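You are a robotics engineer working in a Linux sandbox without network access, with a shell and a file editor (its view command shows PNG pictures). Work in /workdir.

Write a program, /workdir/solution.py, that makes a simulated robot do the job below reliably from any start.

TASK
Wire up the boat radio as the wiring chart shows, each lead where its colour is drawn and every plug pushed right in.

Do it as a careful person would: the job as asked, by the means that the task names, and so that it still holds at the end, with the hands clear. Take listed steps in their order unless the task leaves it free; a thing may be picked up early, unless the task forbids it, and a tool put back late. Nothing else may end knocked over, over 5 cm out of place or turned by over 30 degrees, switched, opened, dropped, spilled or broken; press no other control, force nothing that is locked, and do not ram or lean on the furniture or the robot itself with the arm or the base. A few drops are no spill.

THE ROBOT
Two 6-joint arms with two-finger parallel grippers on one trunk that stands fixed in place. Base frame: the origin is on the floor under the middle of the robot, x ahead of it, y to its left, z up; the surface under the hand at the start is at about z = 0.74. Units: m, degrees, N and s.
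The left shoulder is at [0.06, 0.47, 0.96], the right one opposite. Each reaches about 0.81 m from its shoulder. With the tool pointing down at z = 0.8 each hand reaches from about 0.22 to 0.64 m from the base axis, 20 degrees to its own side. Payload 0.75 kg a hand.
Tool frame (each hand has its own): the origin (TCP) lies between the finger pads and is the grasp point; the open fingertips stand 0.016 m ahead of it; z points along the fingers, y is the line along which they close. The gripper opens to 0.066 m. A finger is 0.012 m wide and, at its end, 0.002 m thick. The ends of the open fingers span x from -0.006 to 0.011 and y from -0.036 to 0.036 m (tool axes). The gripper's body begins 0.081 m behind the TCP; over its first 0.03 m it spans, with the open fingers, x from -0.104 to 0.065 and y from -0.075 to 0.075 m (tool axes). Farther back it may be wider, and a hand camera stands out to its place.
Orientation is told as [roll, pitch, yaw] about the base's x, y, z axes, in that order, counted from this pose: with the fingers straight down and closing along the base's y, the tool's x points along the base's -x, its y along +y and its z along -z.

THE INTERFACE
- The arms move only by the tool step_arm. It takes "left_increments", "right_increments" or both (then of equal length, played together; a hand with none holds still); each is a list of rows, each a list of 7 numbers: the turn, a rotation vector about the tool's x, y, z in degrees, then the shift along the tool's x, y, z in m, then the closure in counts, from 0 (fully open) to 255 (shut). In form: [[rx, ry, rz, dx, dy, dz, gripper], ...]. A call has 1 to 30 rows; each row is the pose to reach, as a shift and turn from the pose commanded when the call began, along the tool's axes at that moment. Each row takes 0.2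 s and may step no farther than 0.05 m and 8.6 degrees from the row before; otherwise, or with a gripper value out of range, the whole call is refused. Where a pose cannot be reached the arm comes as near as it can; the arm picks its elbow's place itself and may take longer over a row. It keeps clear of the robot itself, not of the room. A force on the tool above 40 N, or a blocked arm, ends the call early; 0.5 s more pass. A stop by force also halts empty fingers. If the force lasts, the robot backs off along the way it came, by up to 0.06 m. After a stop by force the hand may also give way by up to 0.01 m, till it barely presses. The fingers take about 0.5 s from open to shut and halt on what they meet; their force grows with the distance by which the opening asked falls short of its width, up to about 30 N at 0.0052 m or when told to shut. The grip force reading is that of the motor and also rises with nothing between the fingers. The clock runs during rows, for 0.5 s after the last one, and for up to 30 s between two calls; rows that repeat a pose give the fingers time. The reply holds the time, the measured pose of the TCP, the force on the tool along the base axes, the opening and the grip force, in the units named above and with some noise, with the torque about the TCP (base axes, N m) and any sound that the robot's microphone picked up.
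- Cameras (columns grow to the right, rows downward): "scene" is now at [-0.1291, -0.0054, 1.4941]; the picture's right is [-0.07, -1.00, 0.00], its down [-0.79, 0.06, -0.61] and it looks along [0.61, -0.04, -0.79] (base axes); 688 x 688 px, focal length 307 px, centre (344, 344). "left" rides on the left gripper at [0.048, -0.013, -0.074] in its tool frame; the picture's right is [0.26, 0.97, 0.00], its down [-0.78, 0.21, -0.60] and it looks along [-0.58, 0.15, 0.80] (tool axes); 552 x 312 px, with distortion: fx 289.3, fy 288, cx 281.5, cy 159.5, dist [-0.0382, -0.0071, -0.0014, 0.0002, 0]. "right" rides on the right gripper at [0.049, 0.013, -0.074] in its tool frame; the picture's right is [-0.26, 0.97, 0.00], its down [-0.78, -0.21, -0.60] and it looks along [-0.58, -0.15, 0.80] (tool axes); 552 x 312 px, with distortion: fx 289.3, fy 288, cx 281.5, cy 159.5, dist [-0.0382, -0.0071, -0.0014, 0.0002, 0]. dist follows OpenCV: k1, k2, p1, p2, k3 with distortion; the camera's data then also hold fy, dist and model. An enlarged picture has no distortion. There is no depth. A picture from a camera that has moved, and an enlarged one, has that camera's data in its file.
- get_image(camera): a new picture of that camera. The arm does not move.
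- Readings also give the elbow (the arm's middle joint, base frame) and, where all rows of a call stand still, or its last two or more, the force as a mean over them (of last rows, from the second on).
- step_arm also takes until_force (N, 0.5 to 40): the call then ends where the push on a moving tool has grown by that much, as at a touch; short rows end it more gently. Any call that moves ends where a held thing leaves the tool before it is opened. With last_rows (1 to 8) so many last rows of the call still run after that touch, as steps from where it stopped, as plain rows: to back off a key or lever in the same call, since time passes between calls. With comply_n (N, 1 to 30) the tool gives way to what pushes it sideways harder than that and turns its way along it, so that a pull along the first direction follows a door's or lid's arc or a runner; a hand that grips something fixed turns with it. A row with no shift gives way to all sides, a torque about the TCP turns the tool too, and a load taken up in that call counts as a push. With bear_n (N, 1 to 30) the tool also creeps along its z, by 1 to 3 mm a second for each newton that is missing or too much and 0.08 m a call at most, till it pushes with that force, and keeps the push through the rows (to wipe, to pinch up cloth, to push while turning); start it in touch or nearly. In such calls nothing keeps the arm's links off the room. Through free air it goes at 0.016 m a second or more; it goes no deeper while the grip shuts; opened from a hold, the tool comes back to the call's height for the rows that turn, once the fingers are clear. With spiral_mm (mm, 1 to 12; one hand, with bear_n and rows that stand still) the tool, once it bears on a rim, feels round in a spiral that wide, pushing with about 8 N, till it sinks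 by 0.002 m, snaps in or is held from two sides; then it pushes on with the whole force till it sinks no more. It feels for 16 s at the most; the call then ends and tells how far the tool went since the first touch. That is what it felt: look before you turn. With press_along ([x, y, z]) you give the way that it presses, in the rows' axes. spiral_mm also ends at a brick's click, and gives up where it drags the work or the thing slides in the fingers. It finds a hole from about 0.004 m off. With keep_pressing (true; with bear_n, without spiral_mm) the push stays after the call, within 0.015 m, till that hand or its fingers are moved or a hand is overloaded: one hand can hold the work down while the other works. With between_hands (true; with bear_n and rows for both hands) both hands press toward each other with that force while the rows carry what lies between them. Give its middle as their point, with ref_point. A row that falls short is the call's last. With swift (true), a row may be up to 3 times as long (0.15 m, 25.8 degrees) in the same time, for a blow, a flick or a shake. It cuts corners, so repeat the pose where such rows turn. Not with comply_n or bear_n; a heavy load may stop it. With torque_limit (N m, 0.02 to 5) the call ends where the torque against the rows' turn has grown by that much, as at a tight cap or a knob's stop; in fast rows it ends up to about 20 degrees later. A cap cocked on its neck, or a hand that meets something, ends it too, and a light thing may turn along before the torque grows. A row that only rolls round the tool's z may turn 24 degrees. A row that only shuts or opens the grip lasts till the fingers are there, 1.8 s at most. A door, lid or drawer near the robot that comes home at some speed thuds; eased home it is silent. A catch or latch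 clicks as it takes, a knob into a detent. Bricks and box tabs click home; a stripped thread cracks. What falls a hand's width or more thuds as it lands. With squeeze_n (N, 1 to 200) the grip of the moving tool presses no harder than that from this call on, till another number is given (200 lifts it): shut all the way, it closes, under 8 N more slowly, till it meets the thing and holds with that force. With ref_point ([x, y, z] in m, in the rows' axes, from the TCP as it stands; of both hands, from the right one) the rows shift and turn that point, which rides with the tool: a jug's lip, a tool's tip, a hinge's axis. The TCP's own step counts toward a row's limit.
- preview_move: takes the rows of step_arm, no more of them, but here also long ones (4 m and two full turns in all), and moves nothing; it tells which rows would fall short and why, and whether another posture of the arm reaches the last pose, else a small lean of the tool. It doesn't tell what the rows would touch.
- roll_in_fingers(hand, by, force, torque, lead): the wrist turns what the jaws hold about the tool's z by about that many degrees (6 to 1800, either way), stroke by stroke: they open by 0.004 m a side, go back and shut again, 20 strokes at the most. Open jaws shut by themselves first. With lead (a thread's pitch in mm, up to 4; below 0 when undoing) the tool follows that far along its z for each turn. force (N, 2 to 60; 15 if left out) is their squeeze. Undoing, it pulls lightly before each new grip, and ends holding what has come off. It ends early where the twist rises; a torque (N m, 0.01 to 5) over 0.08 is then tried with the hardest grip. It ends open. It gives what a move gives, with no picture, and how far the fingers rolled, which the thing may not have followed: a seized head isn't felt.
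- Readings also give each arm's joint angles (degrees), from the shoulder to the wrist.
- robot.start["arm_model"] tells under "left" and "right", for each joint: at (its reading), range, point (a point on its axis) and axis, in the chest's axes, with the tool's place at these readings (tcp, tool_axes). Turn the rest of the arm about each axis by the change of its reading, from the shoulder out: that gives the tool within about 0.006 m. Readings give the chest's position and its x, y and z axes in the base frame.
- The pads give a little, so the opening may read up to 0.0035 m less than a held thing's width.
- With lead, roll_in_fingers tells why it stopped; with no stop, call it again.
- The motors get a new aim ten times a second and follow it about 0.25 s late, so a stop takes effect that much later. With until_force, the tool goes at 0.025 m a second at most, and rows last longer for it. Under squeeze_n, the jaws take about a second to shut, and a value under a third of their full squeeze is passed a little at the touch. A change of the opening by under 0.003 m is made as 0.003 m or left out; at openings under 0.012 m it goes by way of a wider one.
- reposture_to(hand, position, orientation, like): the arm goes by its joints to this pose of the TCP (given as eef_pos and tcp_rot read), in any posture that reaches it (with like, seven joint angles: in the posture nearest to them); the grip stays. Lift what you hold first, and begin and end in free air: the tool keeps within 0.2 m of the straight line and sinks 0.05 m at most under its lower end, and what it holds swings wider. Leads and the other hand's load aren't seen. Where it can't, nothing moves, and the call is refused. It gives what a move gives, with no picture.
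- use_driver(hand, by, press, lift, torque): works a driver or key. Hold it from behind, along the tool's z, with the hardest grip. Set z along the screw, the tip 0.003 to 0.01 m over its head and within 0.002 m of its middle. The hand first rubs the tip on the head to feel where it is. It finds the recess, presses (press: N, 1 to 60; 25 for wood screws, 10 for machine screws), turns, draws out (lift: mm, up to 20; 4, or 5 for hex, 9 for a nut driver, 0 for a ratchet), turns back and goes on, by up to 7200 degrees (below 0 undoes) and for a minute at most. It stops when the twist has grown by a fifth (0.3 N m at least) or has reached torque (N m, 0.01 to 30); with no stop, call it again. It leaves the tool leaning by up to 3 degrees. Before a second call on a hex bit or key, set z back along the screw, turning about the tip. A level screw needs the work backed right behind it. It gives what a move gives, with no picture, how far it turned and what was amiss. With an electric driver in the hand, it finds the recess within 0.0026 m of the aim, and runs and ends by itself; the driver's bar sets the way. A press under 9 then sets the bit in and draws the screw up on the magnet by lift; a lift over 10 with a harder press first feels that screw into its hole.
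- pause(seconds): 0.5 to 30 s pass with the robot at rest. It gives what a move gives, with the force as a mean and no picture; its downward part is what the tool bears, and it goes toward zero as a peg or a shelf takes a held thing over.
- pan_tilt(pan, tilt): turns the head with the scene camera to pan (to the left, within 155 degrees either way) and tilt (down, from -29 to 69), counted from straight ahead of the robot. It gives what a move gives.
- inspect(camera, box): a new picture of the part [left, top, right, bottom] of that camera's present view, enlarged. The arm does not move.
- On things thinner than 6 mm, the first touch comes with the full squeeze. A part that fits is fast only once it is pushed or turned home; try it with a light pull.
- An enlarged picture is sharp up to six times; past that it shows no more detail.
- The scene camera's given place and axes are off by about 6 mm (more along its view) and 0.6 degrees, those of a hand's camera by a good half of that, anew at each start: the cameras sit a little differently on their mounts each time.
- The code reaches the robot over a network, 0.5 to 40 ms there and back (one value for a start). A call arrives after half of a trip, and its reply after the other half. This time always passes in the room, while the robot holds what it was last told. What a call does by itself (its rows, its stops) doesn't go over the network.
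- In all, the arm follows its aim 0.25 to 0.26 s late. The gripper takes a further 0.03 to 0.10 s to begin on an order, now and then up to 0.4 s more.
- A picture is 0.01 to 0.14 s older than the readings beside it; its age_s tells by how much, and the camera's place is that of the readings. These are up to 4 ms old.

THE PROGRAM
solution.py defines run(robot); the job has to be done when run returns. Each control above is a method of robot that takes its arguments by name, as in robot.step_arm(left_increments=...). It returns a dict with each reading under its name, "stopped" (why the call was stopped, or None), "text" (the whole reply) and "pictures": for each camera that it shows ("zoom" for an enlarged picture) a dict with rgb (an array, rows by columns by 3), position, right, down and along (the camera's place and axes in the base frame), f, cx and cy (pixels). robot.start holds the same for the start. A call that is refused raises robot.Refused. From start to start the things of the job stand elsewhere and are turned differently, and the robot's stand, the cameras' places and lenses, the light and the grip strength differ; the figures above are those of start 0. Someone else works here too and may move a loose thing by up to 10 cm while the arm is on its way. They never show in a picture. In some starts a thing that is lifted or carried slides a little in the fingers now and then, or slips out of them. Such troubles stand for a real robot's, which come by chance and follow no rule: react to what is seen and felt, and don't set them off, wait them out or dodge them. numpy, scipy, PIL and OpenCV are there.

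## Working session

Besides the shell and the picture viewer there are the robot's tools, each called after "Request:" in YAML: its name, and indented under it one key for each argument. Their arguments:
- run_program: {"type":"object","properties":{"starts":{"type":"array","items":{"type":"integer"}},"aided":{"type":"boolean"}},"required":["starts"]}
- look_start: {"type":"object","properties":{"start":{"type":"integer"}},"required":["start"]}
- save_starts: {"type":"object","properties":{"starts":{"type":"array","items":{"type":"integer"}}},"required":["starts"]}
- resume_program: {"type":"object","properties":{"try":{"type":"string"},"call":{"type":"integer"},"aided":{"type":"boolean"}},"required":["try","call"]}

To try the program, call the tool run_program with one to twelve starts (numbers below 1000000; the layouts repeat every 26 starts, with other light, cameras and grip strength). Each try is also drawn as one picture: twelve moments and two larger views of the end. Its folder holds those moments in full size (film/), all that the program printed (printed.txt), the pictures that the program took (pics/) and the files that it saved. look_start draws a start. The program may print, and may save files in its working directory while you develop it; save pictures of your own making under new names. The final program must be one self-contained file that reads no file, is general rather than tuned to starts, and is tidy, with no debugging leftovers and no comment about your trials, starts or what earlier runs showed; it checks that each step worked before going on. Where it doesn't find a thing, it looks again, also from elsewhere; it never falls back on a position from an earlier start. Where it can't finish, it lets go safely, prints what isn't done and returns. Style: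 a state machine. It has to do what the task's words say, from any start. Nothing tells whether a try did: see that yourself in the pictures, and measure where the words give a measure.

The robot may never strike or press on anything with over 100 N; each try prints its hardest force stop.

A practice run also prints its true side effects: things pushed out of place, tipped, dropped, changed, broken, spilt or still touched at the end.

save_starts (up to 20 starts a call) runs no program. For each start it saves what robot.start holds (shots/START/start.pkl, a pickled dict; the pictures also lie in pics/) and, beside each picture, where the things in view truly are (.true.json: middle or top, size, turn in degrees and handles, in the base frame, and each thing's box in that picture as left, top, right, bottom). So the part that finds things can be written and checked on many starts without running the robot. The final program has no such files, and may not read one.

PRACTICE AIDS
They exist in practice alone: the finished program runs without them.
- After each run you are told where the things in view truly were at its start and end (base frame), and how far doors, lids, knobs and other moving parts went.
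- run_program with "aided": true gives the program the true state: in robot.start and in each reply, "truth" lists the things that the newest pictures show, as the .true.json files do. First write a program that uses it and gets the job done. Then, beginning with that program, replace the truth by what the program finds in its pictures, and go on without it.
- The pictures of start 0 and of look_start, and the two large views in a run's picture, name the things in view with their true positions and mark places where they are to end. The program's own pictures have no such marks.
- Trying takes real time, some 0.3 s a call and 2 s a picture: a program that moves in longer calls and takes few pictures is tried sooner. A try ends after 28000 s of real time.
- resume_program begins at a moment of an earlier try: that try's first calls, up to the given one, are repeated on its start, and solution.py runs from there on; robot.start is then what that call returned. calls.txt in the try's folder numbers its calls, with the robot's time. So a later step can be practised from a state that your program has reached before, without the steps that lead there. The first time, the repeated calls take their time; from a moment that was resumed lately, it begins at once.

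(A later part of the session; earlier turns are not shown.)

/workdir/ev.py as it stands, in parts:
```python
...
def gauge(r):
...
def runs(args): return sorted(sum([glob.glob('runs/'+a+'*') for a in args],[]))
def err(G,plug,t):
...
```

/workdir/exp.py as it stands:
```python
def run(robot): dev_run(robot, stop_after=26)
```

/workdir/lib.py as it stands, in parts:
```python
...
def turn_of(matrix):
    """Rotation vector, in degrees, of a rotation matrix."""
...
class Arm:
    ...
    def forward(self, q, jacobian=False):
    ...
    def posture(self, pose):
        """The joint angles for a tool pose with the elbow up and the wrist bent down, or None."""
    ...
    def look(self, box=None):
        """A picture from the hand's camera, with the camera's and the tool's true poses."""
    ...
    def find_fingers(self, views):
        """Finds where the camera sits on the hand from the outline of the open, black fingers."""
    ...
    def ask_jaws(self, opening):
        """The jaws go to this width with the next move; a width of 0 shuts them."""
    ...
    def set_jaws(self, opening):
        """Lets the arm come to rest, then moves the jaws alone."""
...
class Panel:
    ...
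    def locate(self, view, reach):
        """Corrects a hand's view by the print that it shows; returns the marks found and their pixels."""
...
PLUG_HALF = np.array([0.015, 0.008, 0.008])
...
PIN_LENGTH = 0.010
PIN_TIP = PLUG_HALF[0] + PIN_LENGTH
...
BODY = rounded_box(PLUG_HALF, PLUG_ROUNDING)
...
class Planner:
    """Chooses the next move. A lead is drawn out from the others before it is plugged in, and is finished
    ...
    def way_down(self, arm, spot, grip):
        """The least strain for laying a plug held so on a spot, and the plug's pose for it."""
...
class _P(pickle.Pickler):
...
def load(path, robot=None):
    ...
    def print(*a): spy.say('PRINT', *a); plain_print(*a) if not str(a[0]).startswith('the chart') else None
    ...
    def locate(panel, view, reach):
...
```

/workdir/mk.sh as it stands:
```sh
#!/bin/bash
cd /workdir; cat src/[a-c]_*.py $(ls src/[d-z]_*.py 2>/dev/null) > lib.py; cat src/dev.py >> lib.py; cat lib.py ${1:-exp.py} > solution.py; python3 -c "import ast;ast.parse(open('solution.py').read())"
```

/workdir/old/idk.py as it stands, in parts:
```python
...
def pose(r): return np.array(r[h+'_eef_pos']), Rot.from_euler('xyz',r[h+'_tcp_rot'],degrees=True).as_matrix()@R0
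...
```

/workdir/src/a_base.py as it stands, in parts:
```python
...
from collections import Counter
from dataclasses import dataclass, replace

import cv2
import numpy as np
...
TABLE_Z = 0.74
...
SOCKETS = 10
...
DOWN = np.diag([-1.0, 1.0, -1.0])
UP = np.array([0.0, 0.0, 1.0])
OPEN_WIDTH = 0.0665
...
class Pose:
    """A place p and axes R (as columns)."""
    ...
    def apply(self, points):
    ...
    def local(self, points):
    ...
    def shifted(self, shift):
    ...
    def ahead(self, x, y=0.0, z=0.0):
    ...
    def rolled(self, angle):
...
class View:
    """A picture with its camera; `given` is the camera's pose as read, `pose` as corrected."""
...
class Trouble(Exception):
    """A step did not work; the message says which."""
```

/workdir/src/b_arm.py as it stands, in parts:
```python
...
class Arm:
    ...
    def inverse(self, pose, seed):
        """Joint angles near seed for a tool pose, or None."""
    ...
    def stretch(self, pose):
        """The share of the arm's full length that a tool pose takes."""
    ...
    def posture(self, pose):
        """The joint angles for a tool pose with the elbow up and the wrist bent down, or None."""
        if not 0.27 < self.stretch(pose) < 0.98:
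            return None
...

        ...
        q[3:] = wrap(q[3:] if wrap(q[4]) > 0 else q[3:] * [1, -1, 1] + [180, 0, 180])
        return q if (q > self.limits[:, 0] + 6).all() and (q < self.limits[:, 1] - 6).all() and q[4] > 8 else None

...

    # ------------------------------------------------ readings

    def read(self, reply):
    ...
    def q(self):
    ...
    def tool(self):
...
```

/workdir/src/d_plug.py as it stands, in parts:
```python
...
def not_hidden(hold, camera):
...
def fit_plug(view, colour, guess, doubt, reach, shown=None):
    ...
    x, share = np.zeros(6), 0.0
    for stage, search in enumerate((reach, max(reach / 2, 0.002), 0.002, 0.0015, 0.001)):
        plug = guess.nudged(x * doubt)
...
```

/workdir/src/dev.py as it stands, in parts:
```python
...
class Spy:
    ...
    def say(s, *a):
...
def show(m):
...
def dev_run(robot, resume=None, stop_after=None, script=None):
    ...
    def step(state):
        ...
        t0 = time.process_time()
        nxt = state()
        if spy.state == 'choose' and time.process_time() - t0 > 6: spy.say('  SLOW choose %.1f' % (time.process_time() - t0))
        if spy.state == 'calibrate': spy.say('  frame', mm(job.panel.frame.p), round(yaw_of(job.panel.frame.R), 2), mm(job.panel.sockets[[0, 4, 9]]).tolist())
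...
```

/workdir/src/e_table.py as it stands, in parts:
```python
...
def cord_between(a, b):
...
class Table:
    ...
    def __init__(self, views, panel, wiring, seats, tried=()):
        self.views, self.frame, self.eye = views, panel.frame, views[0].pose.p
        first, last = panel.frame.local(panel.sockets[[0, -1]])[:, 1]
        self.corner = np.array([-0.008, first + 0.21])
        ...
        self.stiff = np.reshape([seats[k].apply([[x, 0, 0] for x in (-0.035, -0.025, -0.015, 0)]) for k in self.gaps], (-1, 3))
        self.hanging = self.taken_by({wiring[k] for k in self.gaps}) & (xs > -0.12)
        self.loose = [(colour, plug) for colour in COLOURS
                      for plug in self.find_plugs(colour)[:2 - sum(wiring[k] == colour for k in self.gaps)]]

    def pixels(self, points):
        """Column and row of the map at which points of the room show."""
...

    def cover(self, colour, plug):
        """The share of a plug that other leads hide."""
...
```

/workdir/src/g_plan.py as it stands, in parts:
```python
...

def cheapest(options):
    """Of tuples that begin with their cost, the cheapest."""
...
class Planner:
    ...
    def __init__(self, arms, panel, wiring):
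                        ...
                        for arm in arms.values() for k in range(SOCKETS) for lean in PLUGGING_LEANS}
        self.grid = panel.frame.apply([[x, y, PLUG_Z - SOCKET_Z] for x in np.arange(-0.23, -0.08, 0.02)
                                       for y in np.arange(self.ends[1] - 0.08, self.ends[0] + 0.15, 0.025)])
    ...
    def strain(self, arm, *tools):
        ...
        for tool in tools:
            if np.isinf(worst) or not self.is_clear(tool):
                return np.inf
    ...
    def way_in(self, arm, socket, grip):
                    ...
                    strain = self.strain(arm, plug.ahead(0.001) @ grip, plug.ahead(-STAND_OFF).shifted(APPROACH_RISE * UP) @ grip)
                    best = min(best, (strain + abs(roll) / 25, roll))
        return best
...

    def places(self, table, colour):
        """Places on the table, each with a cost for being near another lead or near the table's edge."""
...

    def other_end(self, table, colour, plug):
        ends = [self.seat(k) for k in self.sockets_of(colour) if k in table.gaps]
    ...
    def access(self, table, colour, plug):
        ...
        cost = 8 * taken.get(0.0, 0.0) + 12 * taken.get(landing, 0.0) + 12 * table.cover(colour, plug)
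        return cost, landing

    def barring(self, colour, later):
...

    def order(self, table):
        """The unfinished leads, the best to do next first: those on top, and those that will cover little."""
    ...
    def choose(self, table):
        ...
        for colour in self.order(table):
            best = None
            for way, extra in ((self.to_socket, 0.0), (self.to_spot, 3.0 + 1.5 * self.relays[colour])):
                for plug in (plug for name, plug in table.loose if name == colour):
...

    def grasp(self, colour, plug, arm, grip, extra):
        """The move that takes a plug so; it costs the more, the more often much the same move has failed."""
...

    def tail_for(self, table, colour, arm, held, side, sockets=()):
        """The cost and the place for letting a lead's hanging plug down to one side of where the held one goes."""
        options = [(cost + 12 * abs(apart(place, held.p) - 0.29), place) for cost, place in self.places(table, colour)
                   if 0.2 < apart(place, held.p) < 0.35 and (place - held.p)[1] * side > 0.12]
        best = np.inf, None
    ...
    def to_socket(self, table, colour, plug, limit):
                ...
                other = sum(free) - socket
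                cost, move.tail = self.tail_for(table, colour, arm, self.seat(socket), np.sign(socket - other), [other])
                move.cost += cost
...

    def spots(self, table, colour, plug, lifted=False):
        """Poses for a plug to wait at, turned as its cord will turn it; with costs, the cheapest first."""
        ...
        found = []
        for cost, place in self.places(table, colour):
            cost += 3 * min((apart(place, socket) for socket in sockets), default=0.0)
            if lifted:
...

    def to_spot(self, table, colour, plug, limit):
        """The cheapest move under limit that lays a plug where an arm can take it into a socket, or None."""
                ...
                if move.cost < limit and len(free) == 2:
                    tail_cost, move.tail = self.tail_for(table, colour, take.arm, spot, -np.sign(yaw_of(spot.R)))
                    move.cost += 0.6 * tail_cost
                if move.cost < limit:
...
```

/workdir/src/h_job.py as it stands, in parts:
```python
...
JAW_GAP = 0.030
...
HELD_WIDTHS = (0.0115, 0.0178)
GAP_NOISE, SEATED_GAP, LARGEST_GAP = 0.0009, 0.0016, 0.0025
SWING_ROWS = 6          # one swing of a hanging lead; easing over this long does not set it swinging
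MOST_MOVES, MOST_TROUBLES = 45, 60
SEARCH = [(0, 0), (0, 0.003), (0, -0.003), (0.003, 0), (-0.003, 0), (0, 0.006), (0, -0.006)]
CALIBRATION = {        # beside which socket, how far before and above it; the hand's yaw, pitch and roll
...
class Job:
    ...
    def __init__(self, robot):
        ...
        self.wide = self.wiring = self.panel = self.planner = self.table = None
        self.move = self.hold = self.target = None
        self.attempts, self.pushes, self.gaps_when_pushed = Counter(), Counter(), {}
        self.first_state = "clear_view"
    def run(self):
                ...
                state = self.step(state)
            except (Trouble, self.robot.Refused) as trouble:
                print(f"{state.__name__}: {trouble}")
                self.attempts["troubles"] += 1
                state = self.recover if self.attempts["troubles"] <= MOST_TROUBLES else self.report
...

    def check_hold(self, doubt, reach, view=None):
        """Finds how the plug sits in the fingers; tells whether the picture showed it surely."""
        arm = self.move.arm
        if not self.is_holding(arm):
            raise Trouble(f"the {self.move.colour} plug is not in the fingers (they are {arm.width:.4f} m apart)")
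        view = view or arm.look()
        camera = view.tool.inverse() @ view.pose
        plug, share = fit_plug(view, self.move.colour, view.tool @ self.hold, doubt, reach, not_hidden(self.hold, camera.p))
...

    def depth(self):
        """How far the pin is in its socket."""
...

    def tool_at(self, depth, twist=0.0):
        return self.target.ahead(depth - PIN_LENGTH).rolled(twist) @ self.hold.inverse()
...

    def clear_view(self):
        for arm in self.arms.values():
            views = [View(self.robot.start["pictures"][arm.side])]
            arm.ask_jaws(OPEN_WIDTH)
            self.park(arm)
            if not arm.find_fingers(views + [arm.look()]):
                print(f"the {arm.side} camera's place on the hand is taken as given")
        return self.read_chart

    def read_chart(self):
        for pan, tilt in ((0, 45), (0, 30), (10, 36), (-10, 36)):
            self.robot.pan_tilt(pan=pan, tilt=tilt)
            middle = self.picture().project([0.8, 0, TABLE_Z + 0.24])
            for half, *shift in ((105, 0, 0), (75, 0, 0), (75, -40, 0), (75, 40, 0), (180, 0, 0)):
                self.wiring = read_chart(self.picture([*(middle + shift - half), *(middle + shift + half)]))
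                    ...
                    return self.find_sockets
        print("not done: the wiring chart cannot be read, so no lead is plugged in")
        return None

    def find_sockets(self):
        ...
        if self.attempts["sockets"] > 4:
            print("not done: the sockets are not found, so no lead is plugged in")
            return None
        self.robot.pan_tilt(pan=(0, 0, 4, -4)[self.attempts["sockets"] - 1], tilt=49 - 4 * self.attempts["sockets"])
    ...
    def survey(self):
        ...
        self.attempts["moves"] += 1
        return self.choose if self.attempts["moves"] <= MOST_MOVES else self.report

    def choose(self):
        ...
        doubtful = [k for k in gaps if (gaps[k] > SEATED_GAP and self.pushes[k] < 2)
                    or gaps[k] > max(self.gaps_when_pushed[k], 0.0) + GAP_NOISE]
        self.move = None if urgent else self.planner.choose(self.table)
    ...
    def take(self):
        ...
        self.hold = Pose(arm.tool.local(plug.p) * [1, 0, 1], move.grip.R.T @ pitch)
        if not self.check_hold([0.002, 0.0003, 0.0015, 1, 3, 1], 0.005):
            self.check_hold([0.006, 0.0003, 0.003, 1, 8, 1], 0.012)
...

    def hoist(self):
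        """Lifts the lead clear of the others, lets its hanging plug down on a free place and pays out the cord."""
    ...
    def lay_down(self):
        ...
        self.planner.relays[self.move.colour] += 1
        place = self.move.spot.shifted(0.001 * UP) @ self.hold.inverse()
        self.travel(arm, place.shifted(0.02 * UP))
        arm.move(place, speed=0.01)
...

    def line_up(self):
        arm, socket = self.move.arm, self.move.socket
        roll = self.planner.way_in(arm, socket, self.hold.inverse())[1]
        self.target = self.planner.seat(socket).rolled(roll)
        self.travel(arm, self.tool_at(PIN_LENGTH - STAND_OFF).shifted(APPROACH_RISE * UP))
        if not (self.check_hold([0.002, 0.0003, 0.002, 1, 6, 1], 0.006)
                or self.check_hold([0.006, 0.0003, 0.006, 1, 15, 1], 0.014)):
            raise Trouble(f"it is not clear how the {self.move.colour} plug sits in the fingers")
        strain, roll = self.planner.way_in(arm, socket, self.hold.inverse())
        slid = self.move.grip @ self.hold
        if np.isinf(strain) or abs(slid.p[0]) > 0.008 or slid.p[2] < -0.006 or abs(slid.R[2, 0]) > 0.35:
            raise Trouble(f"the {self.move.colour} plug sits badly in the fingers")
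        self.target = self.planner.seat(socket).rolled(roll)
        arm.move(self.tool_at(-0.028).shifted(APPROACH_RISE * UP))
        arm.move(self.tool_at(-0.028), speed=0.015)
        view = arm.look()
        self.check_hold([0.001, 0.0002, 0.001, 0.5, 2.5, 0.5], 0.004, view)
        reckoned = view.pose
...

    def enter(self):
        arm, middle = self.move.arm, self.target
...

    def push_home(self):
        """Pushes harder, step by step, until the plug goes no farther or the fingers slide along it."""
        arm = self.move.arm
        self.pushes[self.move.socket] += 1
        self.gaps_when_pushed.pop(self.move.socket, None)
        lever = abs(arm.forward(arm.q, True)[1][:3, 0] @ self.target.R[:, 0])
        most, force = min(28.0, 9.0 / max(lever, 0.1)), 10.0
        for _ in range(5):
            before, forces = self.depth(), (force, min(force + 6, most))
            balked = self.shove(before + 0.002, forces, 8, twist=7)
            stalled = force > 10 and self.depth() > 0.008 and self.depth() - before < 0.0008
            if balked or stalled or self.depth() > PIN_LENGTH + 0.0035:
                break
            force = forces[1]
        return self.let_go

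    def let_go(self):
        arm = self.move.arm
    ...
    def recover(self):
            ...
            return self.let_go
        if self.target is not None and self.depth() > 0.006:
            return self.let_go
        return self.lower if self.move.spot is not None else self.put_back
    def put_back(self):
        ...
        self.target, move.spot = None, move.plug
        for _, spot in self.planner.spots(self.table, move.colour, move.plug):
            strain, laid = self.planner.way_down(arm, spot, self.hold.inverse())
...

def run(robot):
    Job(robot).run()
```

View /workdir/v/m.png

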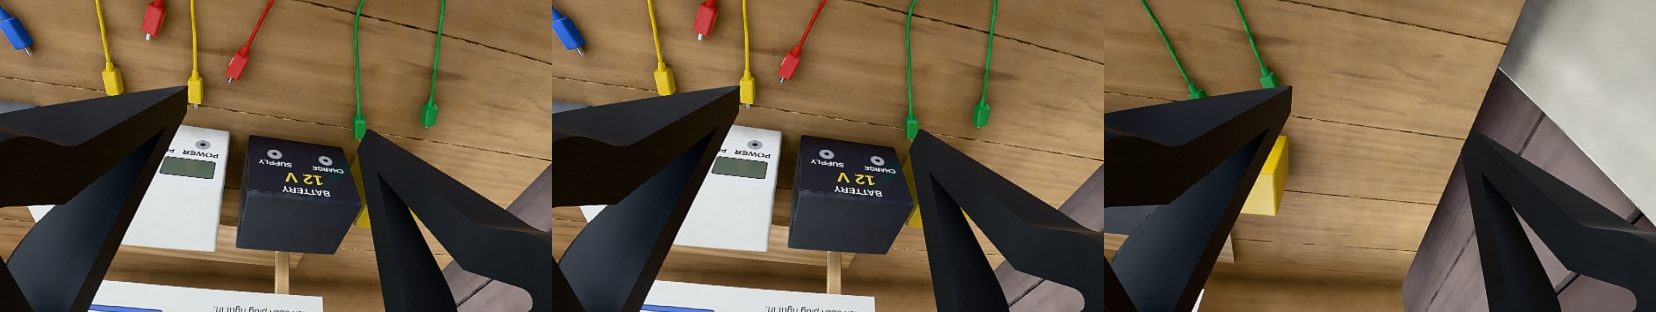

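```bash
cd /workdir; python3 - <<'EOF'
def sub(path, a, b):
    s = open(path).read(); assert s.count(a) == 1, (path, a, s.count(a)); open(path, 'w').write(s.replace(a, b))
def cut(path, a, b, new):
    s = open(path).read(); i = s.index(a); j = s.index(b, i); open(path, 'w').write(s[:i] + new + s[j:])
B='src/b_arm.py'
cut(B, "        return q if (q > self.limits[:, 0] + 6)", "    # ------------------------------------------------ readings", '''        return q if self.leeway(q) > 2 and q[4] > 5 else None

    def leeway(self, q):
        """How far the joints are from the ends of their ranges."""
        return min((q - self.limits[:, 0]).min(), (self.limits[:, 1] - q).min())

    def awkwardness(self, q):
        """Grows as a joint nears its end, the wrist comes straight or the forearm and the hand are rolled far."""
        if q is None or self.leeway(q) < 5.5 or q[4] < 12 or abs(q[3]) > 125:
            return np.inf
        return max(0.0, 20 - q[4]) / 6 + max(0.0, abs(q[3]) - 80) / 30 + max(0.0, abs(q[5]) - 135) / 20

''')
sub(B, "if not 0.27 < self.stretch(pose) < 0.98:", "if not 0.27 < self.stretch(pose) < 0.988:")
sub('src/d_plug.py', "for stage, search in enumerate((reach, max(reach / 2, 0.002), 0.002, 0.0015, 0.001)):", "for stage, search in enumerate(np.minimum(reach, (reach, max(reach / 2, 0.002), 0.002, 0.0015, 0.001))):")
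G='src/g_plan.py'
sub(G, """            if np.isinf(worst) or not self.is_clear(tool):""", """            if np.isinf(worst) or not self.is_clear(tool) or arm.stretch(tool) > 0.975:""")
sub(G, "best = min(best, (strain + abs(roll) / 25, roll))", "best = cheapest([best, (strain + abs(roll) / 25, roll)])")
EOF
./mk.sh; cat > t22.py <<'EOF'
from ev import *
M=[0.002,0.0003,0.002,1,6,1]; L=[0.006,0.0003,0.006,1,15,1]
cnt=Counter(); E=[]
for r in runs(sys.argv[1:]):
    G,job=gauge(r); log,notes=load(r+'/log.pkl')
    for n in notes:
        if n['kind']!='fit' or n['hold'] is None or n['reach']>0.01: continue
        v=n['view']; cam=v.tool.inverse()@v.pose; res=[]; best=(0.55,None,-1)
        for i,(reach,doubt) in enumerate(((0.0012,n['doubt']),(0.005,M),(0.014,L))):
            p,s=fit_plug(v,n['colour'],n['guess'],doubt,reach,not_hidden(n['hold'],cam.p)); res.append(s)
            if s>best[0]+0.05: best=s,p,i
            if s>0.92: break
        cnt[n['state'],best[2]]+=1
        if best[1] is None: print(r,n['n'],'none',res); continue
        d=n['plug'].inverse()@best[1]; e0,e1=err(G,n['plug'],n['truth']),err(G,best[1],n['truth']); E.append((e0,e1))
        if np.linalg.norm(d.p)>0.001 or abs(turn_of(d.R)[1])>2 or best[0]<0.8: print(r[5:],n['n'],n['state'],n['colour'],'%.2f'%n['share'],np.round(res,2),best[2],'old',e0[[0,2,4]].round(1),'new',e1[[0,2,4]].round(1))
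print(cnt); E=np.array(E); print(np.percentile(np.abs(E[:,:,[0,2,4]]),[50,90],axis=0))
EOF
python3 t22.py 026
```

```text
026_start4 57 line_up red 0.84 [0.8  0.84 0.84] 0 old [-0.2  0.8 -1.7] new [-0.3  0.8 -2. ]
026_start4 87 take red 0.81 [0.78 0.78 0.76] 0 old [ 0.6  0.6 -1.3] new [ 0.7  0.5 -1.2]
026_start4 165 line_up yellow 0.75 [0.96] 0 old [-1.1  2.6  7.1] new [-1.2  1.1 -0.7]
026_start4 212 line_up white 0.72 [0.72 0.72 0.72] 0 old [-0.2  1.  -0.5] new [-0.2  1.  -0.4]
026_start4 394 take yellow 0.75 [0.77 0.75 0.72] 0 old [-1.   0.3 -1.5] new [-0.9  0.3 -1.6]
026_start4 463 take green 0.69 [0.69 0.69 0.69] 0 old [ 0.6  1.1 -2.8] new [ 0.7  1.1 -2.9]
runs/026_start5 353 none [0.5, 0.5, 0.5535714285714286]
026_start5 459 take blue 0.81 [0.87 0.95] 1 old [ 1.3  1.2 -3.3] new [ 0.6  1.2 -1.2]
026_start5 527 take white 0.87 [0.94] 0 old [-0.4  3.3  6.1] new [0.1 1.7 0.6]
026_start6 363 take green 0.73 [0.74 0.75 0.75] 0 old [ 2.7 -0.   0.1] new [2.7 0.  0. ]
026_start6 385 take green 0.66 [0.76 0.69 0.64] 0 old [ 1.5 -0.3 -2. ] new [ 1.6 -0.6 -1. ]
026_start6 392 line_up green 0.78 [0.75 0.73 0.78] 0 old [ 1.1 -0.2 -1.3] new [ 1.1 -0.2 -1.3]
026_start6 395 line_up green 0.75 [0.76 0.75 0.76] 0 old [ 1.3 -0.3 -1.7] new [ 1.3 -0.3 -1.5]
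026_start6 418 take green 0.74 [0.67 0.74 0.78] 1 old [-1.6 -0.2 -2.3] new [-1.1  0.2 -3. ]
026_start7 169 line_up white 0.75 [0.75 0.75 0.76] 0 old [-0.1  0.6  0. ] new [-0.   0.5  0. ]
026_start7 359 take green 0.62 [0.57 0.68 0.6 ] 1 old [ 1.1 -0.6 -3.3] new [ 1.  -0.4 -4.2]
026_start8 97 take green 0.74 [0.74 0.74 0.74] 0 old [ 1.5 -0.1 -1.2] new [ 1.6 -0.1 -0.8]
026_start8 457 take white 0.77 [0.35 0.76 0.74] 1 old [ 4.1 -4.   5.9] new [ 4.7 -4.6  8.2]
026_start8 460 line_up white 0.67 [0.63 0.61 0.64] 0 old [ 0.2 -1.7  0.6] new [ 0.3 -1.8  0.8]
026_start8 463 line_up white 0.73 [0.72 0.75 0.76] 0 old [ 1.4 -2.1  0.9] new [ 1.4 -2.1  0.7]
026_start9 86 line_up yellow 0.81 [0.98] 0 old [-1.3  1.7  4.6] new [-1.4  0.6 -1.3]
026_start9 320 line_up blue 0.76 [0.76 0.73 0.73] 0 old [-0.7  0.5  2. ] new [-0.7  0.5  2. ]
026_start9 368 take green 0.71 [0.71 0.72 0.72] 0 old [-1.  -0.6 -1.9] new [-1.1 -0.6 -1.9]
Counter({('line_up', 0): 120, ('take', 0): 74, ('take', 1): 13, ('line_up', 1): 5, ('take', -1): 1})
[[[0.9164 0.6018 0.9059]
  [0.9092 0.5749 0.8475]]

 [[1.9421 1.8057 2.5651]
  [1.9449 1.7576 2.3246]]]
```

```bash
cd /workdir; python3 - <<'EOF'
def sub(path, a, b):
    s = open(path).read(); assert s.count(a) == 1, (path, a, s.count(a)); open(path, 'w').write(s.replace(a, b))
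def cut(path, a, b, new):
    s = open(path).read(); i = s.index(a); j = s.index(b, i); open(path, 'w').write(s[:i] + new + s[j:])
T='src/e_table.py'
sub(T, "        self.hanging = self.taken_by({wiring[k] for k in self.gaps}) & (xs > -0.12)\n",
"""        self.begun = {wiring[k] for k in self.gaps}
        self.hanging = self.taken_by(self.begun) & (xs > -0.12)
""")
sub(T, "    def cover(self, colour, plug):", '''    def is_pinned(self, colour, plug):
        """Whether a cord that is plugged in lies across a plug's neck, where it would hook when the plug is lifted."""
        neck = [[x, y, 0] for x in np.arange(-0.05, -0.012, 0.002) for y in (-0.006, 0, 0.006)]
        return self.lookup(self.taken_by(self.begun - {colour}), plug.apply(neck)).sum() > 2

    def cover(self, colour, plug):''')

G='src/g_plan.py'
sub(G, """        self.grid = panel.frame.apply(""", """        self.bights = {colour: np.float32(cord_between(*map(self.seat, self.sockets_of(colour)))[:, :2]) for colour in COLOURS}
        self.grid = panel.frame.apply(""")
sub(G, '''def cheapest(options):''', '''def outside(polygon, point):
    """How far a point is outside a level polygon; below zero it is inside."""
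    return -cv2.pointPolygonTest(polygon, (float(point[0]), float(point[1])), True)


def cheapest(options):''')
cut(G, "    def places(self, table, colour):", "    def other_end(", '''    def places(self, table, colour, keep_off=None):
        """Places on the table, each with a cost for being near another lead or near the table's edge.

        `keep_off` adds, for some colours, a cost for being where that lead will hang when it is plugged in.
        """
        room = table.lookup(table.room(colour), self.grid)
        costs = 5 * np.clip((0.06 - room) / 0.05, 0, 1) + 25 * np.maximum(0, -0.19 - self.panel.frame.local(self.grid)[:, 0])
        for other, cost in (keep_off or {}).items():
            costs += cost * np.clip([(0.05 - outside(self.bights[other], place)) / 0.025 for place in self.grid], 0, 1)
        return list(zip(costs, self.grid))

''')
sub(G, "        return cost, landing\n", "        return cost + 4 * table.is_pinned(colour, plug), landing\n")
cut(G, "    def order(self, table):", "    def grasp(", '''    def in_the_way(self, table, colour):
        """The leads, not yet begun, that would end up under this one's cord."""
        return {other for other in set(COLOURS) - table.begun - {colour}
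                if sum(outside(self.bights[colour], point) < 0.008 for point in table.grid[table.masks[other]][::10]) > 5}

    def order(self, table):
        """The unfinished leads, the best to do next first: those on top, and those that few others are in the way of."""
        plugs = {colour: [plug for name, plug in table.loose if name == colour] for colour, _ in table.loose}
        on_top = {colour: table.lying_on(colour) for colour in plugs}
        in_the_way = {colour: self.in_the_way(table, colour) for colour in plugs}

        def outlook(first, leads):
            later = leads - {first}
            return (1.2 * len(on_top[first] & later) + 2.0 * len(in_the_way[first] & later) + self.barring(first, later)
                    + min((outlook(colour, later) for colour in later), default=0.0))

        def cost(colour):
            return (min(self.access(table, colour, plug)[0] for plug in plugs[colour]) + outlook(colour, set(plugs))
                    - 30 * (colour in table.begun) + sum(move.colour == colour for move in self.failures) ** 2 / 2)

        return sorted(plugs, key=cost)

    # ------------------------------------------------ moves

    def choose(self, table):
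        """The best next move, or None if there is none. What is in a lead's way is cleared off before it is begun."""
        for colour in self.order(table):
            move = self.best_move(table, colour)
            if move and move.socket is not None and colour not in table.begun:
                asides = [self.best_move(table, other, colour) for other in sorted(self.in_the_way(table, colour))
                          if self.relays[other] < 3]
                move = min(filter(None, asides), key=lambda aside: aside.cost, default=move)
            if move:
                return move
        return None

    def best_move(self, table, colour, make_way_for=None):
        """The cheapest move that gets on with a lead, or that lays it aside for another; None if there is none."""
        keep_off = {other: 4.0 if other == make_way_for else 1.0 for other in set(COLOURS) - {colour}}
        ways = [] if make_way_for else [(self.to_socket, 0.0)]
        ways.append((partial(self.to_spot, keep_off=keep_off), 3.0 + 1.5 * self.relays[colour]))
        best, limit = None, 20.0 if make_way_for else 60.0
        for (way, extra), plug in itertools.product(ways, [plug for name, plug in table.loose if name == colour]):
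            access, landing = self.access(table, colour, plug)
            if move := way(table, colour, plug, limit - access - extra):
                best = replace(move, cost=move.cost + access + extra, landing=landing)
                limit = best.cost
        return best

''')
sub(G, "def tail_for(self, table, colour, arm, held, side, sockets=()):", "def tail_for(self, places, arm, held, side, sockets=()):")
sub(G, "for cost, place in self.places(table, colour)\n                   if 0.2", "for cost, place in places\n                   if 0.2")
sub(G, """cost, move.tail = self.tail_for(table, colour, arm, self.seat(socket), np.sign(socket - other), [other])""",
"""cost, move.tail = self.tail_for(self.places(table, colour), arm, self.seat(socket), np.sign(socket - other), [other])""")
sub(G, "def spots(self, table, colour, plug, lifted=False):", "def spots(self, table, colour, plug, places, lifted=False):")
sub(G, "        for cost, place in self.places(table, colour):\n            cost += 3", "        for cost, place in places:\n            cost += 3")
sub(G, "def to_spot(self, table, colour, plug, limit):", "def to_spot(self, table, colour, plug, limit, keep_off):")
sub(G, "        best = None\n        for cost, spot in self.spots(table, colour, plug, len(free) == 2) if takes else []:",
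"        best, places = None, self.places(table, colour, keep_off if len(free) == 2 else None)\n        for cost, spot in self.spots(table, colour, plug, places, len(free) == 2) if takes else []:")
sub(G, "self.tail_for(table, colour, take.arm, spot,", "self.tail_for(places, take.arm, spot,")
sub(G, "                    move.cost += 0.6 * tail_cost", "                    move.cost += 0.8 * tail_cost")
sub('src/a_base.py', "from dataclasses import dataclass, replace\n", "from dataclasses import dataclass, replace\nfrom functools import partial\n")

H='src/h_job.py'
sub(H, "GAP_NOISE, SEATED_GAP, LARGEST_GAP = 0.0009, 0.0016, 0.0025\n", "GAP_NOISE, SEATED_GAP, LARGEST_GAP = 0.0006, 0.0017, 0.0025\n")
sub(H, "SEARCH = [", """HOLD_DOUBTS = ((0.0012, [0.0015, 0.0003, 0.0015, 0.7, 3, 0.7]), (0.005, [0.002, 0.0003, 0.002, 1, 6, 1]),
               (0.014, [0.006, 0.0003, 0.006, 1, 15, 1]))
SEARCH = [""")
cut(H, "    def check_hold(", "    def depth(", '''    def check_grip(self):
        arm = self.move.arm
        if not self.is_holding(arm):
            raise Trouble(f"the {self.move.colour} plug is not in the fingers (they are {arm.width:.4f} m apart)")

    def check_hold(self, view):
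        """Finds how the plug sits in the fingers, first near where it sat; tells whether the picture showed it surely."""
        self.check_grip()
        guess, best = view.tool @ self.hold, 0.0
        shown = not_hidden(self.hold, view.tool.local(view.pose.p))
        for reach, doubt in HOLD_DOUBTS:
            plug, share = fit_plug(view, self.move.colour, guess, doubt, reach, shown)
            if share > max(best + 0.05, 0.6):
                self.hold, best = view.tool.inverse() @ plug, share
            if best > 0.92:
                break
        return best > 0

    def aim_at_socket(self):
        """Sets the pose that the plug is to have in its socket, if the way it is held lets it go in."""
        move = self.move
        strain, roll = self.planner.way_in(move.arm, move.socket, self.hold.inverse())
        slid = move.grip @ self.hold
        if np.isinf(strain) or abs(slid.p[0]) > 0.008 or slid.p[2] < -0.006 or abs(slid.R[2, 0]) > 0.35:
            raise Trouble(f"the {move.colour} plug sits badly in the fingers")
        self.target = self.planner.seat(move.socket).rolled(roll)

''')
sub(H, """        if not self.is_holding(arm):
            raise Trouble(f"the {self.move.colour} plug has left the fingers")
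        return bool(reply["stopped"])
""", '''        self.check_grip()
        return bool(reply["stopped"])

    def bear_on(self):
        """Pushes harder, step by step, until the plug goes no farther or the fingers slide along it."""
        arm = self.move.arm
        lever = abs(arm.forward(arm.q, True)[1][:3, 0] @ self.target.R[:, 0])
        most, force = min(28.0, 9.0 / max(lever, 0.1)), 10.0
        for _ in range(7):
            before, forces = self.depth(), (force, min(force + 6, most))
            balked = self.shove(before + 0.002, forces, 8, twist=7)
            stalled = force > 10 and self.depth() > 0.008 and self.depth() - before < 0.0006
            if balked or stalled or self.depth() > PIN_LENGTH + 0.0028:
                break
            force = forces[1]
''')
cut(H, "    def clear_view(self):", "    def read_chart(self):", '''    def clear_view(self):
        """Finds each hand's fingers against the table, then takes the arms out of the scene camera's way."""
        for arm in self.arms.values():
            views = [View(self.robot.start["pictures"][arm.side])]
            arm.ask_jaws(OPEN_WIDTH)
            for x, y in ((0.27, 0.27), (0.22, 0.32), (0.30, 0.36)):
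                arm.move(Pose([x, y * arm.sign, 0.98], DOWN))
                views.append(arm.look())
                if arm.find_fingers(views):
                    break
            self.park(arm)
        return self.read_chart

''')
sub(H, """        return self.choose if self.attempts["moves"] <= MOST_MOVES else self.report
""", '''        if self.attempts["moves"] > MOST_MOVES:
            return self.report
        return self.look_closer if self.table.unseen() else self.choose

    def look_closer(self):
        """Looks for plugs that the scene camera has missed with the hands' cameras."""
        for arm, y in itertools.product(self.arms.values(), (0.38, 0.13)):
            if self.table.unseen():
                arm.ask_jaws(OPEN_WIDTH)
                arm.move(Pose([self.panel.frame.p[0] - 0.28, y * arm.sign, TABLE_Z + 0.3], DOWN))
                self.table.add_plugs(Table([arm.look([40, 0, 512, 220])], self.panel, self.wiring, {}))
                self.park(arm)
        return self.choose
''')
sub(T, "        self.views, self.frame, self.eye = views, panel.frame, views[0].pose.p\n", "        self.views, self.frame, self.eye, self.wiring = views, panel.frame, views[0].pose.p, wiring\n")
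cut(T, "        self.loose = [(colour, plug)", "    def pixels(", '''        self.loose = []
        for colour in COLOURS:
            self.loose += [(colour, plug) for plug in self.find_plugs(colour)[:self.unseen()[colour]]]

    def unseen(self):
        """How many plugs of each colour are not accounted for."""
        return Counter(self.wiring) - Counter([self.wiring[k] for k in self.gaps] + [colour for colour, _ in self.loose])

    def add_plugs(self, other):
        """Takes over the missing plugs that another view of the table shows."""
        for colour, plug in other.loose:
            if self.unseen()[colour] and all(np.linalg.norm(plug.p - known.p) > 0.02 for name, known in self.loose if name == colour):
                self.loose.append((colour, plug))

''')
sub(H, "                    or gaps[k] > max(self.gaps_when_pushed[k], 0.0) + GAP_NOISE]", "                    or gaps[k] > self.gaps_when_pushed[k] + GAP_NOISE]")
cut(H, "        if not self.check_hold([0.002, 0.0003, 0.0015", "    def hoist(self):", '''        self.check_hold(arm.look())
        if move.in_socket:
            self.target = Pose((arm.tool @ self.hold).p, move.plug.R).ahead(max(self.table.gaps[move.socket], 0.0))
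            return self.push_home
        if move.socket is not None:
            self.aim_at_socket()
        return self.draw_out

    def draw_out(self):
        """Slides the plug forward from under a cord that lies across its neck."""
        move = self.move
        for reach in (0.06, 0.045, 0.03) if self.table.is_pinned(move.colour, move.plug) else ():
            plug = move.plug.ahead(reach, 0, 0.012)
            if self.panel.frame.local(plug.apply([PIN_TIP, 0, 0]))[0] < -0.008 and self.planner.strain(move.arm, plug @ move.grip) < 3:
                move.arm.move(plug @ move.grip, speed=0.012)
                break
        return self.hoist if move.tail is not None else self.lay_down if move.socket is None else self.line_up

''')
sub(H, """            if not self.is_holding(arm):
                raise Trouble(f"the {move.colour} plug has left the fingers")
""", "            self.check_grip()\n")
cut(H, "    def line_up(self):", "    def enter(self):", '''    def line_up(self):
        """Brings the plug down before its socket and corrects the aim by the print that the hand's camera sees."""
        arm = self.move.arm
        self.travel(arm, self.tool_at(PIN_LENGTH - STAND_OFF).shifted(APPROACH_RISE * UP))
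        if not self.check_hold(arm.look()):
            raise Trouble(f"it is not clear how the {self.move.colour} plug sits in the fingers")
        self.aim_at_socket()
        arm.move(self.tool_at(-0.028).shifted(APPROACH_RISE * UP))
        arm.move(self.tool_at(-0.028), speed=0.015)
        view = arm.look()
        self.check_hold(view)
        reckoned = view.pose
        if self.panel.locate(view, 0.008)[0]:
            self.target = Pose((reckoned @ view.pose.inverse()).apply(self.target.p), self.target.R)
        return self.enter

''')
cut(H, "    def push_home(self):", "    def let_go(self):", '''    def push_home(self):
        """Pushes the plug in, then once more with a fresh grip, which frees it if it has wedged."""
        arm = self.move.arm
        self.pushes[self.move.socket] += 1
        self.gaps_when_pushed.pop(self.move.socket, None)
        self.bear_on()
        if self.depth() > 0.006:
            arm.set_jaws(JAW_GAP - 0.006)
            arm.move(self.tool_at(PIN_LENGTH - 0.001), speed=0.003, within=0.0015)
            arm.set_jaws(0)
            self.check_grip()
            self.target = Pose((arm.tool @ self.hold).p, self.target.R).ahead(0.001)
            self.bear_on()
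        return self.let_go

''')
sub(H, """        if self.target is not None and self.depth() > 0.006:
            return self.let_go""", """        if self.in_socket():
            return self.let_go""") if False else None
sub(H, "self.planner.spots(self.table, move.colour, move.plug):", "self.planner.spots(self.table, move.colour, move.plug, self.planner.places(self.table, move.colour)):")
EOF
grep -n "self.depth()" src/h_job.py
```

```text
141:        arm, start = self.move.arm, self.depth()
154:            before, forces = self.depth(), (force, min(force + 6, most))
156:            stalled = force > 10 and self.depth() > 0.008 and self.depth() - before < 0.0006
157:            if balked or stalled or self.depth() > PIN_LENGTH + 0.0028:
332:            if self.depth() > 0.0033:
342:        if self.depth() > 0.006:
368:        if self.target is not None and self.depth() > 0.006:
374:        if self.target is not None and self.depth() > -0.02:
```

```bash
cd /workdir; python3 - <<'EOF'
def sub(path, a, b):
    s = open(path).read(); assert s.count(a) == 1, (path, a, s.count(a)); open(path, 'w').write(s.replace(a, b))
def cut(path, a, b, new):
    s = open(path).read(); i = s.index(a); j = s.index(b, i); open(path, 'w').write(s[:i] + new + s[j:])
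H='src/h_job.py'
sub(H, "MOST_MOVES, MOST_TROUBLES = 45, 60", "MOST_MOVES, MOST_TROUBLES = 50, 80")
sub(H, "        self.move = self.hold = self.target = None\n        self.attempts", "        self.move = self.hold = self.target = self.failed = None\n        self.attempts")
sub(H, """            except (Trouble, self.robot.Refused) as trouble:
                print(f"{state.__name__}: {trouble}")
""", """            except (Trouble, self.robot.Refused, ArithmeticError, LookupError, ValueError, cv2.error) as trouble:
                print(f"{state.__name__}: {trouble}")
                self.failed = state.__name__
""")
sub(H, "    def tool_at(self, depth", '''    def is_at_socket(self, depth):
        """Whether the plug is in line with its socket with the pin at least this deep."""
        if self.target is None:
            return False
        return self.depth() > depth and np.linalg.norm(self.target.local((self.move.arm.tool @ self.hold).p)[1:]) < 0.02

    def tool_at(self, depth''')
cut(H, "    def let_go(self):", "def run(robot):", '''    def let_go(self):
        arm = self.move.arm
        arm.set_jaws(JAW_GAP)
        ways_out = (arm.tool.ahead(0, 0, -0.04), arm.tool.shifted(0.03 * UP))
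        arm.move(next((pose for pose in ways_out if arm.posture(pose) is not None), arm.tool), speed=0.02)
        return self.survey

    # ------------------------------------------------ trouble and the end

    def recover(self):
        """Empties the hand after a step that failed, so that the table can be looked at afresh."""
        if self.planner is None:
            return self.find_sockets if self.wiring else self.clear_view
        move = self.move
        if move is None:
            return self.survey
        if not any(move is old for old in self.planner.failures):
            self.planner.failures.append(move)
        is_empty = self.hold is None or move.arm.closure < 255 or move.arm.width < 0.002
        if is_empty or move.in_socket or self.failed in ("take", "draw_out", "lower", "let_go") or self.is_at_socket(0.006):
            return self.let_go
        if self.failed == "hoist":
            move.spot = move.plug
            return self.lay_down
        return self.lower if self.failed in ("put_back", "lay_down") else self.put_back

    def put_back(self):
        """Draws the plug off its socket and finds a place on the table for it."""
        move, arm = self.move, self.move.arm
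        if self.is_at_socket(-0.02):
            arm.move(self.tool_at(-0.03), speed=0.01)
        move.spot = move.plug
        for _, spot in self.planner.spots(self.table, move.colour, move.plug, self.planner.places(self.table, move.colour)):
            strain, laid = self.planner.way_down(arm, spot, self.laying_grip())
            if strain < 2:
                move.spot = laid
                break
        return self.lay_down

    def lower(self):
        """Sets the plug down where it is, or as near the table as the arm gets."""
        arm = self.move.arm
        for height in np.arange(TABLE_Z + 0.025, arm.tool.p[2], 0.02):
            pose = Pose([*arm.tool.p[:2], height], self.move.plug.R @ self.move.grip.R)
            if self.planner.is_clear(pose) and arm.posture(pose) is not None:
                arm.move(pose, speed=0.015)
                break
        return self.let_go

    def report(self):
        for arm in self.arms.values():
            with suppress(Trouble, self.robot.Refused):
                if arm.closure == 255:
                    arm.set_jaws(JAW_GAP)
                self.park(arm)
        if self.table is None:
            print("not done: no lead is plugged in")
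            return None
        missing = [f"{self.wiring[k]} in socket {k + 1}" for k in range(SOCKETS) if self.table.gaps.get(k, np.inf) > LARGEST_GAP]
        print("not done: " + ", ".join(missing) if missing else "done: all ten plugs are right in")
        return None


''')
sub(H, '''        print("not done: the wiring chart cannot be read, so no lead is plugged in")
        return None''', '''        print("the wiring chart cannot be read")
        return self.report''')
sub(H, '''            print("not done: the sockets are not found, so no lead is plugged in")
            return None''', '''            print("the sockets are not found")
            return self.report''')
sub(H, "        place = self.move.spot.shifted(0.001 * UP) @ self.hold.inverse()\n", "        place = self.move.spot.shifted(0.001 * UP) @ self.laying_grip()\n")
sub(H, "    def depth(self):", '''    def laying_grip(self):
        """The tool's pose on the plug for laying it down: as it was meant to be, but higher if the plug hangs lower."""
        slid = self.move.grip @ self.hold
        sunk = -PLUG_HALF[2] - slid.apply(BODY)[:, 2].min()
        return self.move.grip.shifted([-slid.p[0], 0, max(sunk, 0.0)])

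    def depth(self):''')
sub('src/a_base.py', "from dataclasses import", "from contextlib import suppress\nfrom dataclasses import")
D='src/dev.py'
sub(D, "        nxt = state()\n", """        try: nxt = state()
        except (Trouble, spy.Refused): raise
        except Exception: spy.say(traceback.format_exc()); raise
""")
EOF
./mk.sh; cat > t13.py <<'EOF'
from ev import *
for r in runs(sys.argv[2:]):
    G,job=gauge(r); log,notes=load(r+'/log.pkl'); print(r); W=job.wiring
    P=Planner(job.arms,job.panel,W)
    for n in [n for n in notes if n['kind']=='survey'][::int(sys.argv[1])]:
        T=Table(n['views'],job.panel,W,{k:P.seat(k) for k in range(10)}); t=time.time(); m=P.choose(T)
        print(n['n'],''.join(map(str,T.gaps)),'top',' '.join(c[0]+':'+''.join(x[0] for x in T.lying_on(c)) for c in COLOURS if T.lying_on(c)),'| way',' '.join(c[0]+':'+''.join(x[0] for x in P.in_the_way(T,c)) for c in COLOURS if c not in T.begun and P.in_the_way(T,c)),'|',''.join(c[0] for c in P.order(T)),show(m) if m else None,'%.1fs'%(time.time()-t))
EOF
python3 t13.py 4 026
```

```text
runs/026_start4
42  top  | way y:g g:ybw w:by b:yw | yrwgb 5.7 green [0.441 0.216] yaw-12 left lean20 land0.0 -> [0.43 0.13] yaw-55 tail[0.32 0.4 ] 1.5s
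151 23 top  | way y:g g:byw w:by b:yw | ywgb 5.9 green [0.306 0.212] yaw-92 left lean20 land0.0 -> [0.42 0.38] yaw55 tail[0.29 0.13] 3.5s
263 2358 top b:w | way y:g g:by | ybg 5.5 green [0.426 0.427] yaw51 left lean30 land0.0 -> [ 0.33 -0.12] yaw-55 tail[0.33 0.15] 3.7s
387 0235689 top y:r g:y w:b | way  | yg 4.7 yellow [0.363 0.037] yaw-72 left lean25 land0.0 -> S1 0.2s
489 012356789 top w:gb b:gw | way  | g 0.2 green [ 0.315 -0.014] yaw76 right lean25 land0.0 -> S4 0.1s
runs/026_start5
42  top y:r b:w | way y:g r:y g:b w:b b:w | wgrby 4.6 blue [ 0.421 -0.224] yaw35 right lean20 land0.0 -> [ 0.41 -0.48] yaw-55 tail[ 0.31 -0.2 ] 0.6s
149 58 top y:r r:g b:w | way y:g r:y g:b | gyrb 10.6 blue [ 0.426 -0.129] yaw69 right lean20 land0.0 -> [ 0.43 -0.5 ] yaw-55 tail[ 0.31 -0.25] 1.8s
281 014578 top w:g b:gw | way  | rb 0.5 red [0.381 0.155] yaw38 left lean30 land0.0 -> S3 tail[0.41 0.35] 0.3s
379 01234578 top w:gb b:gw | way  | b 10.3 blue [ 0.455 -0.119] yaw0 right lean30 land0.024 -> S6 tail[ 0.41 -0.4 ] 0.2s
472 012345678 top g:bw w:gb | way  | b 2.7 blue [ 0.459 -0.329] yaw-20 right lean30 land-0.008 -> S9 0.1s
runs/026_start6
42  top y:b | way y:g g:ybw w:by b:yw | yrbwg 6.2 green [0.459 0.168] yaw-11 left lean20 land0.0 -> [0.43 0.43] yaw55 tail[0.29 0.18] 2.9s
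157 23 top r:y | way y:g g:byw w:b b:w | wybg 4.1 blue [ 0.37  -0.146] yaw-47 right lean20 land0.0 -> [ 0.42 -0.4 ] yaw-55 tail[ 0.29 -0.15] 2.0s
290 012358 top b:w | way g:b | bg 1.6 blue [ 0.446 -0.065] yaw-40 right lean30 land-0.008 -> S6 tail[ 0.4 -0.4] 0.2s
411 012345689 top w:b | way  | g 1.4 green [ 0.288 -0.205] yaw-101 right lean30 land0.0 -> S7 0.1s
runs/026_start7
42  top y:r | way y:g g:ybrw w:by b:w | rbywg 1.3 red [0.424 0.06 ] yaw-18 left lean30 land0.0 -> S3 tail[0.37 0.35] 0.4s
153 23 top g:y | way g:b w:b b:w | ybwg 0.3 yellow [0.441 0.196] yaw22 left lean30 land0.0 -> S1 tail[0.35 0.43] 0.4s
286 235689 top g:y w:b | way  | yg 0.3 yellow [0.441 0.195] yaw20 left lean30 land0.0 -> S1 tail[0.35 0.43] 0.3s
403 012356789 top w:gb b:g | way  | g 0.1 green [0.411 0.   ] yaw57 right lean30 land0.0 -> S4 0.1s
runs/026_start8
42  top  | way y:g g:by w:by b:w | yrbgw 5.9 green [0.359 0.246] yaw-36 left lean10 land0.0 -> [0.43 0.43] yaw55 tail[0.29 0.18] 1.9s
151 47 top y:g w:b | way w:by b:w | rbyw 0.0 red [0.461 0.119] yaw11 left lean30 land0.0 -> S3 tail[0.41 0.3 ] 0.4s
260 4679 top y:g g:b w:gb | way w:y | ryw 0.0 red [0.461 0.119] yaw10 left lean30 land0.0 -> S3 tail[0.41 0.3 ] 0.3s
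390 01234679 top g:b w:b | way  | w 8.3 white [ 0.457 -0.296] yaw35 right lean20 land0.0 -> [ 0.44 -0.5 ] yaw-55 tail[ 0.34 -0.22] 0.3s
runs/026_start9
42  top r:y b:w | way y:g r:y g:br w:b b:w | ywgbr 5.2 green [0.356 0.328] yaw37 left lean20 land0.0 -> [0.43 0.42] yaw55 tail[0.33 0.15] 2.3s
162 012 top g:y b:w | way g:bw w:b b:w | rwbg 0.0 red [ 0.345 -0.048] yaw-59 left lean30 land0.0 -> S3 0.3s
273 012358 top g:y | way g:b | bg 1.0 blue [ 0.427 -0.404] yaw-31 right lean30 land0.0 -> S6 tail[ 0.41 -0.4 ] 0.2s
396 012345689 top w:b | way  | g 0.8 green [ 0.323 -0.254] yaw-82 right lean30 land0.0 -> S7 0.1s
```

```bash
cd /workdir; python3 - <<'EOF'
def cut(path, a, b, new):
    s = open(path).read(); i = s.index(a); j = s.index(b, i); open(path, 'w').write(s[:i] + new + s[j:])
cut('src/g_plan.py', "    def in_the_way(", "    def order(", '''    def in_the_way(self, table, colour):
        """The leads, not yet begun, with a plug that would end up under or behind this one's cord."""
        return {other for other, plug in table.loose if other != colour and other not in table.begun
                and min(outside(self.bights[colour], plug.apply([x, 0, 0])) for x in (0.01, -0.03)) < 0.015}

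''')
EOF
./mk.sh; python3 t13.py 40 026; echo 'def run(robot): dev_run(robot, stop_after=32)' > exp.py; ./mk.sh
```

```text
runs/026_start4
42  top  | way y:g g:by w:by b:yw | yrgbw 5.7 green [0.441 0.216] yaw-12 left lean20 land0.0 -> [0.43 0.13] yaw-55 tail[0.32 0.4 ] 1.4s
runs/026_start5
42  top y:r b:w | way y:g r:y g:b w:b b:w | wgrby 4.6 blue [ 0.421 -0.224] yaw35 right lean20 land0.0 -> [ 0.41 -0.48] yaw-55 tail[ 0.31 -0.2 ] 0.5s
runs/026_start6
42  top y:b | way y:g g:byw w:by b:yw | yrbwg 6.2 green [0.459 0.168] yaw-11 left lean20 land0.0 -> [0.43 0.43] yaw55 tail[0.29 0.18] 2.8s
runs/026_start7
42  top y:r | way y:g g:byr w:by b:w | rbywg 1.3 red [0.424 0.06 ] yaw-18 left lean30 land0.0 -> S3 tail[0.37 0.35] 0.4s
runs/026_start8
42  top  | way y:g g:by w:by b:w | yrbgw 5.9 green [0.359 0.246] yaw-36 left lean10 land0.0 -> [0.43 0.43] yaw55 tail[0.29 0.18] 1.9s
runs/026_start9
42  top r:y b:w | way y:g r:y g:br w:b b:w | ywgbr 5.2 green [0.356 0.328] yaw37 left lean20 land0.0 -> [0.43 0.42] yaw55 tail[0.33 0.15] 2.4s
```

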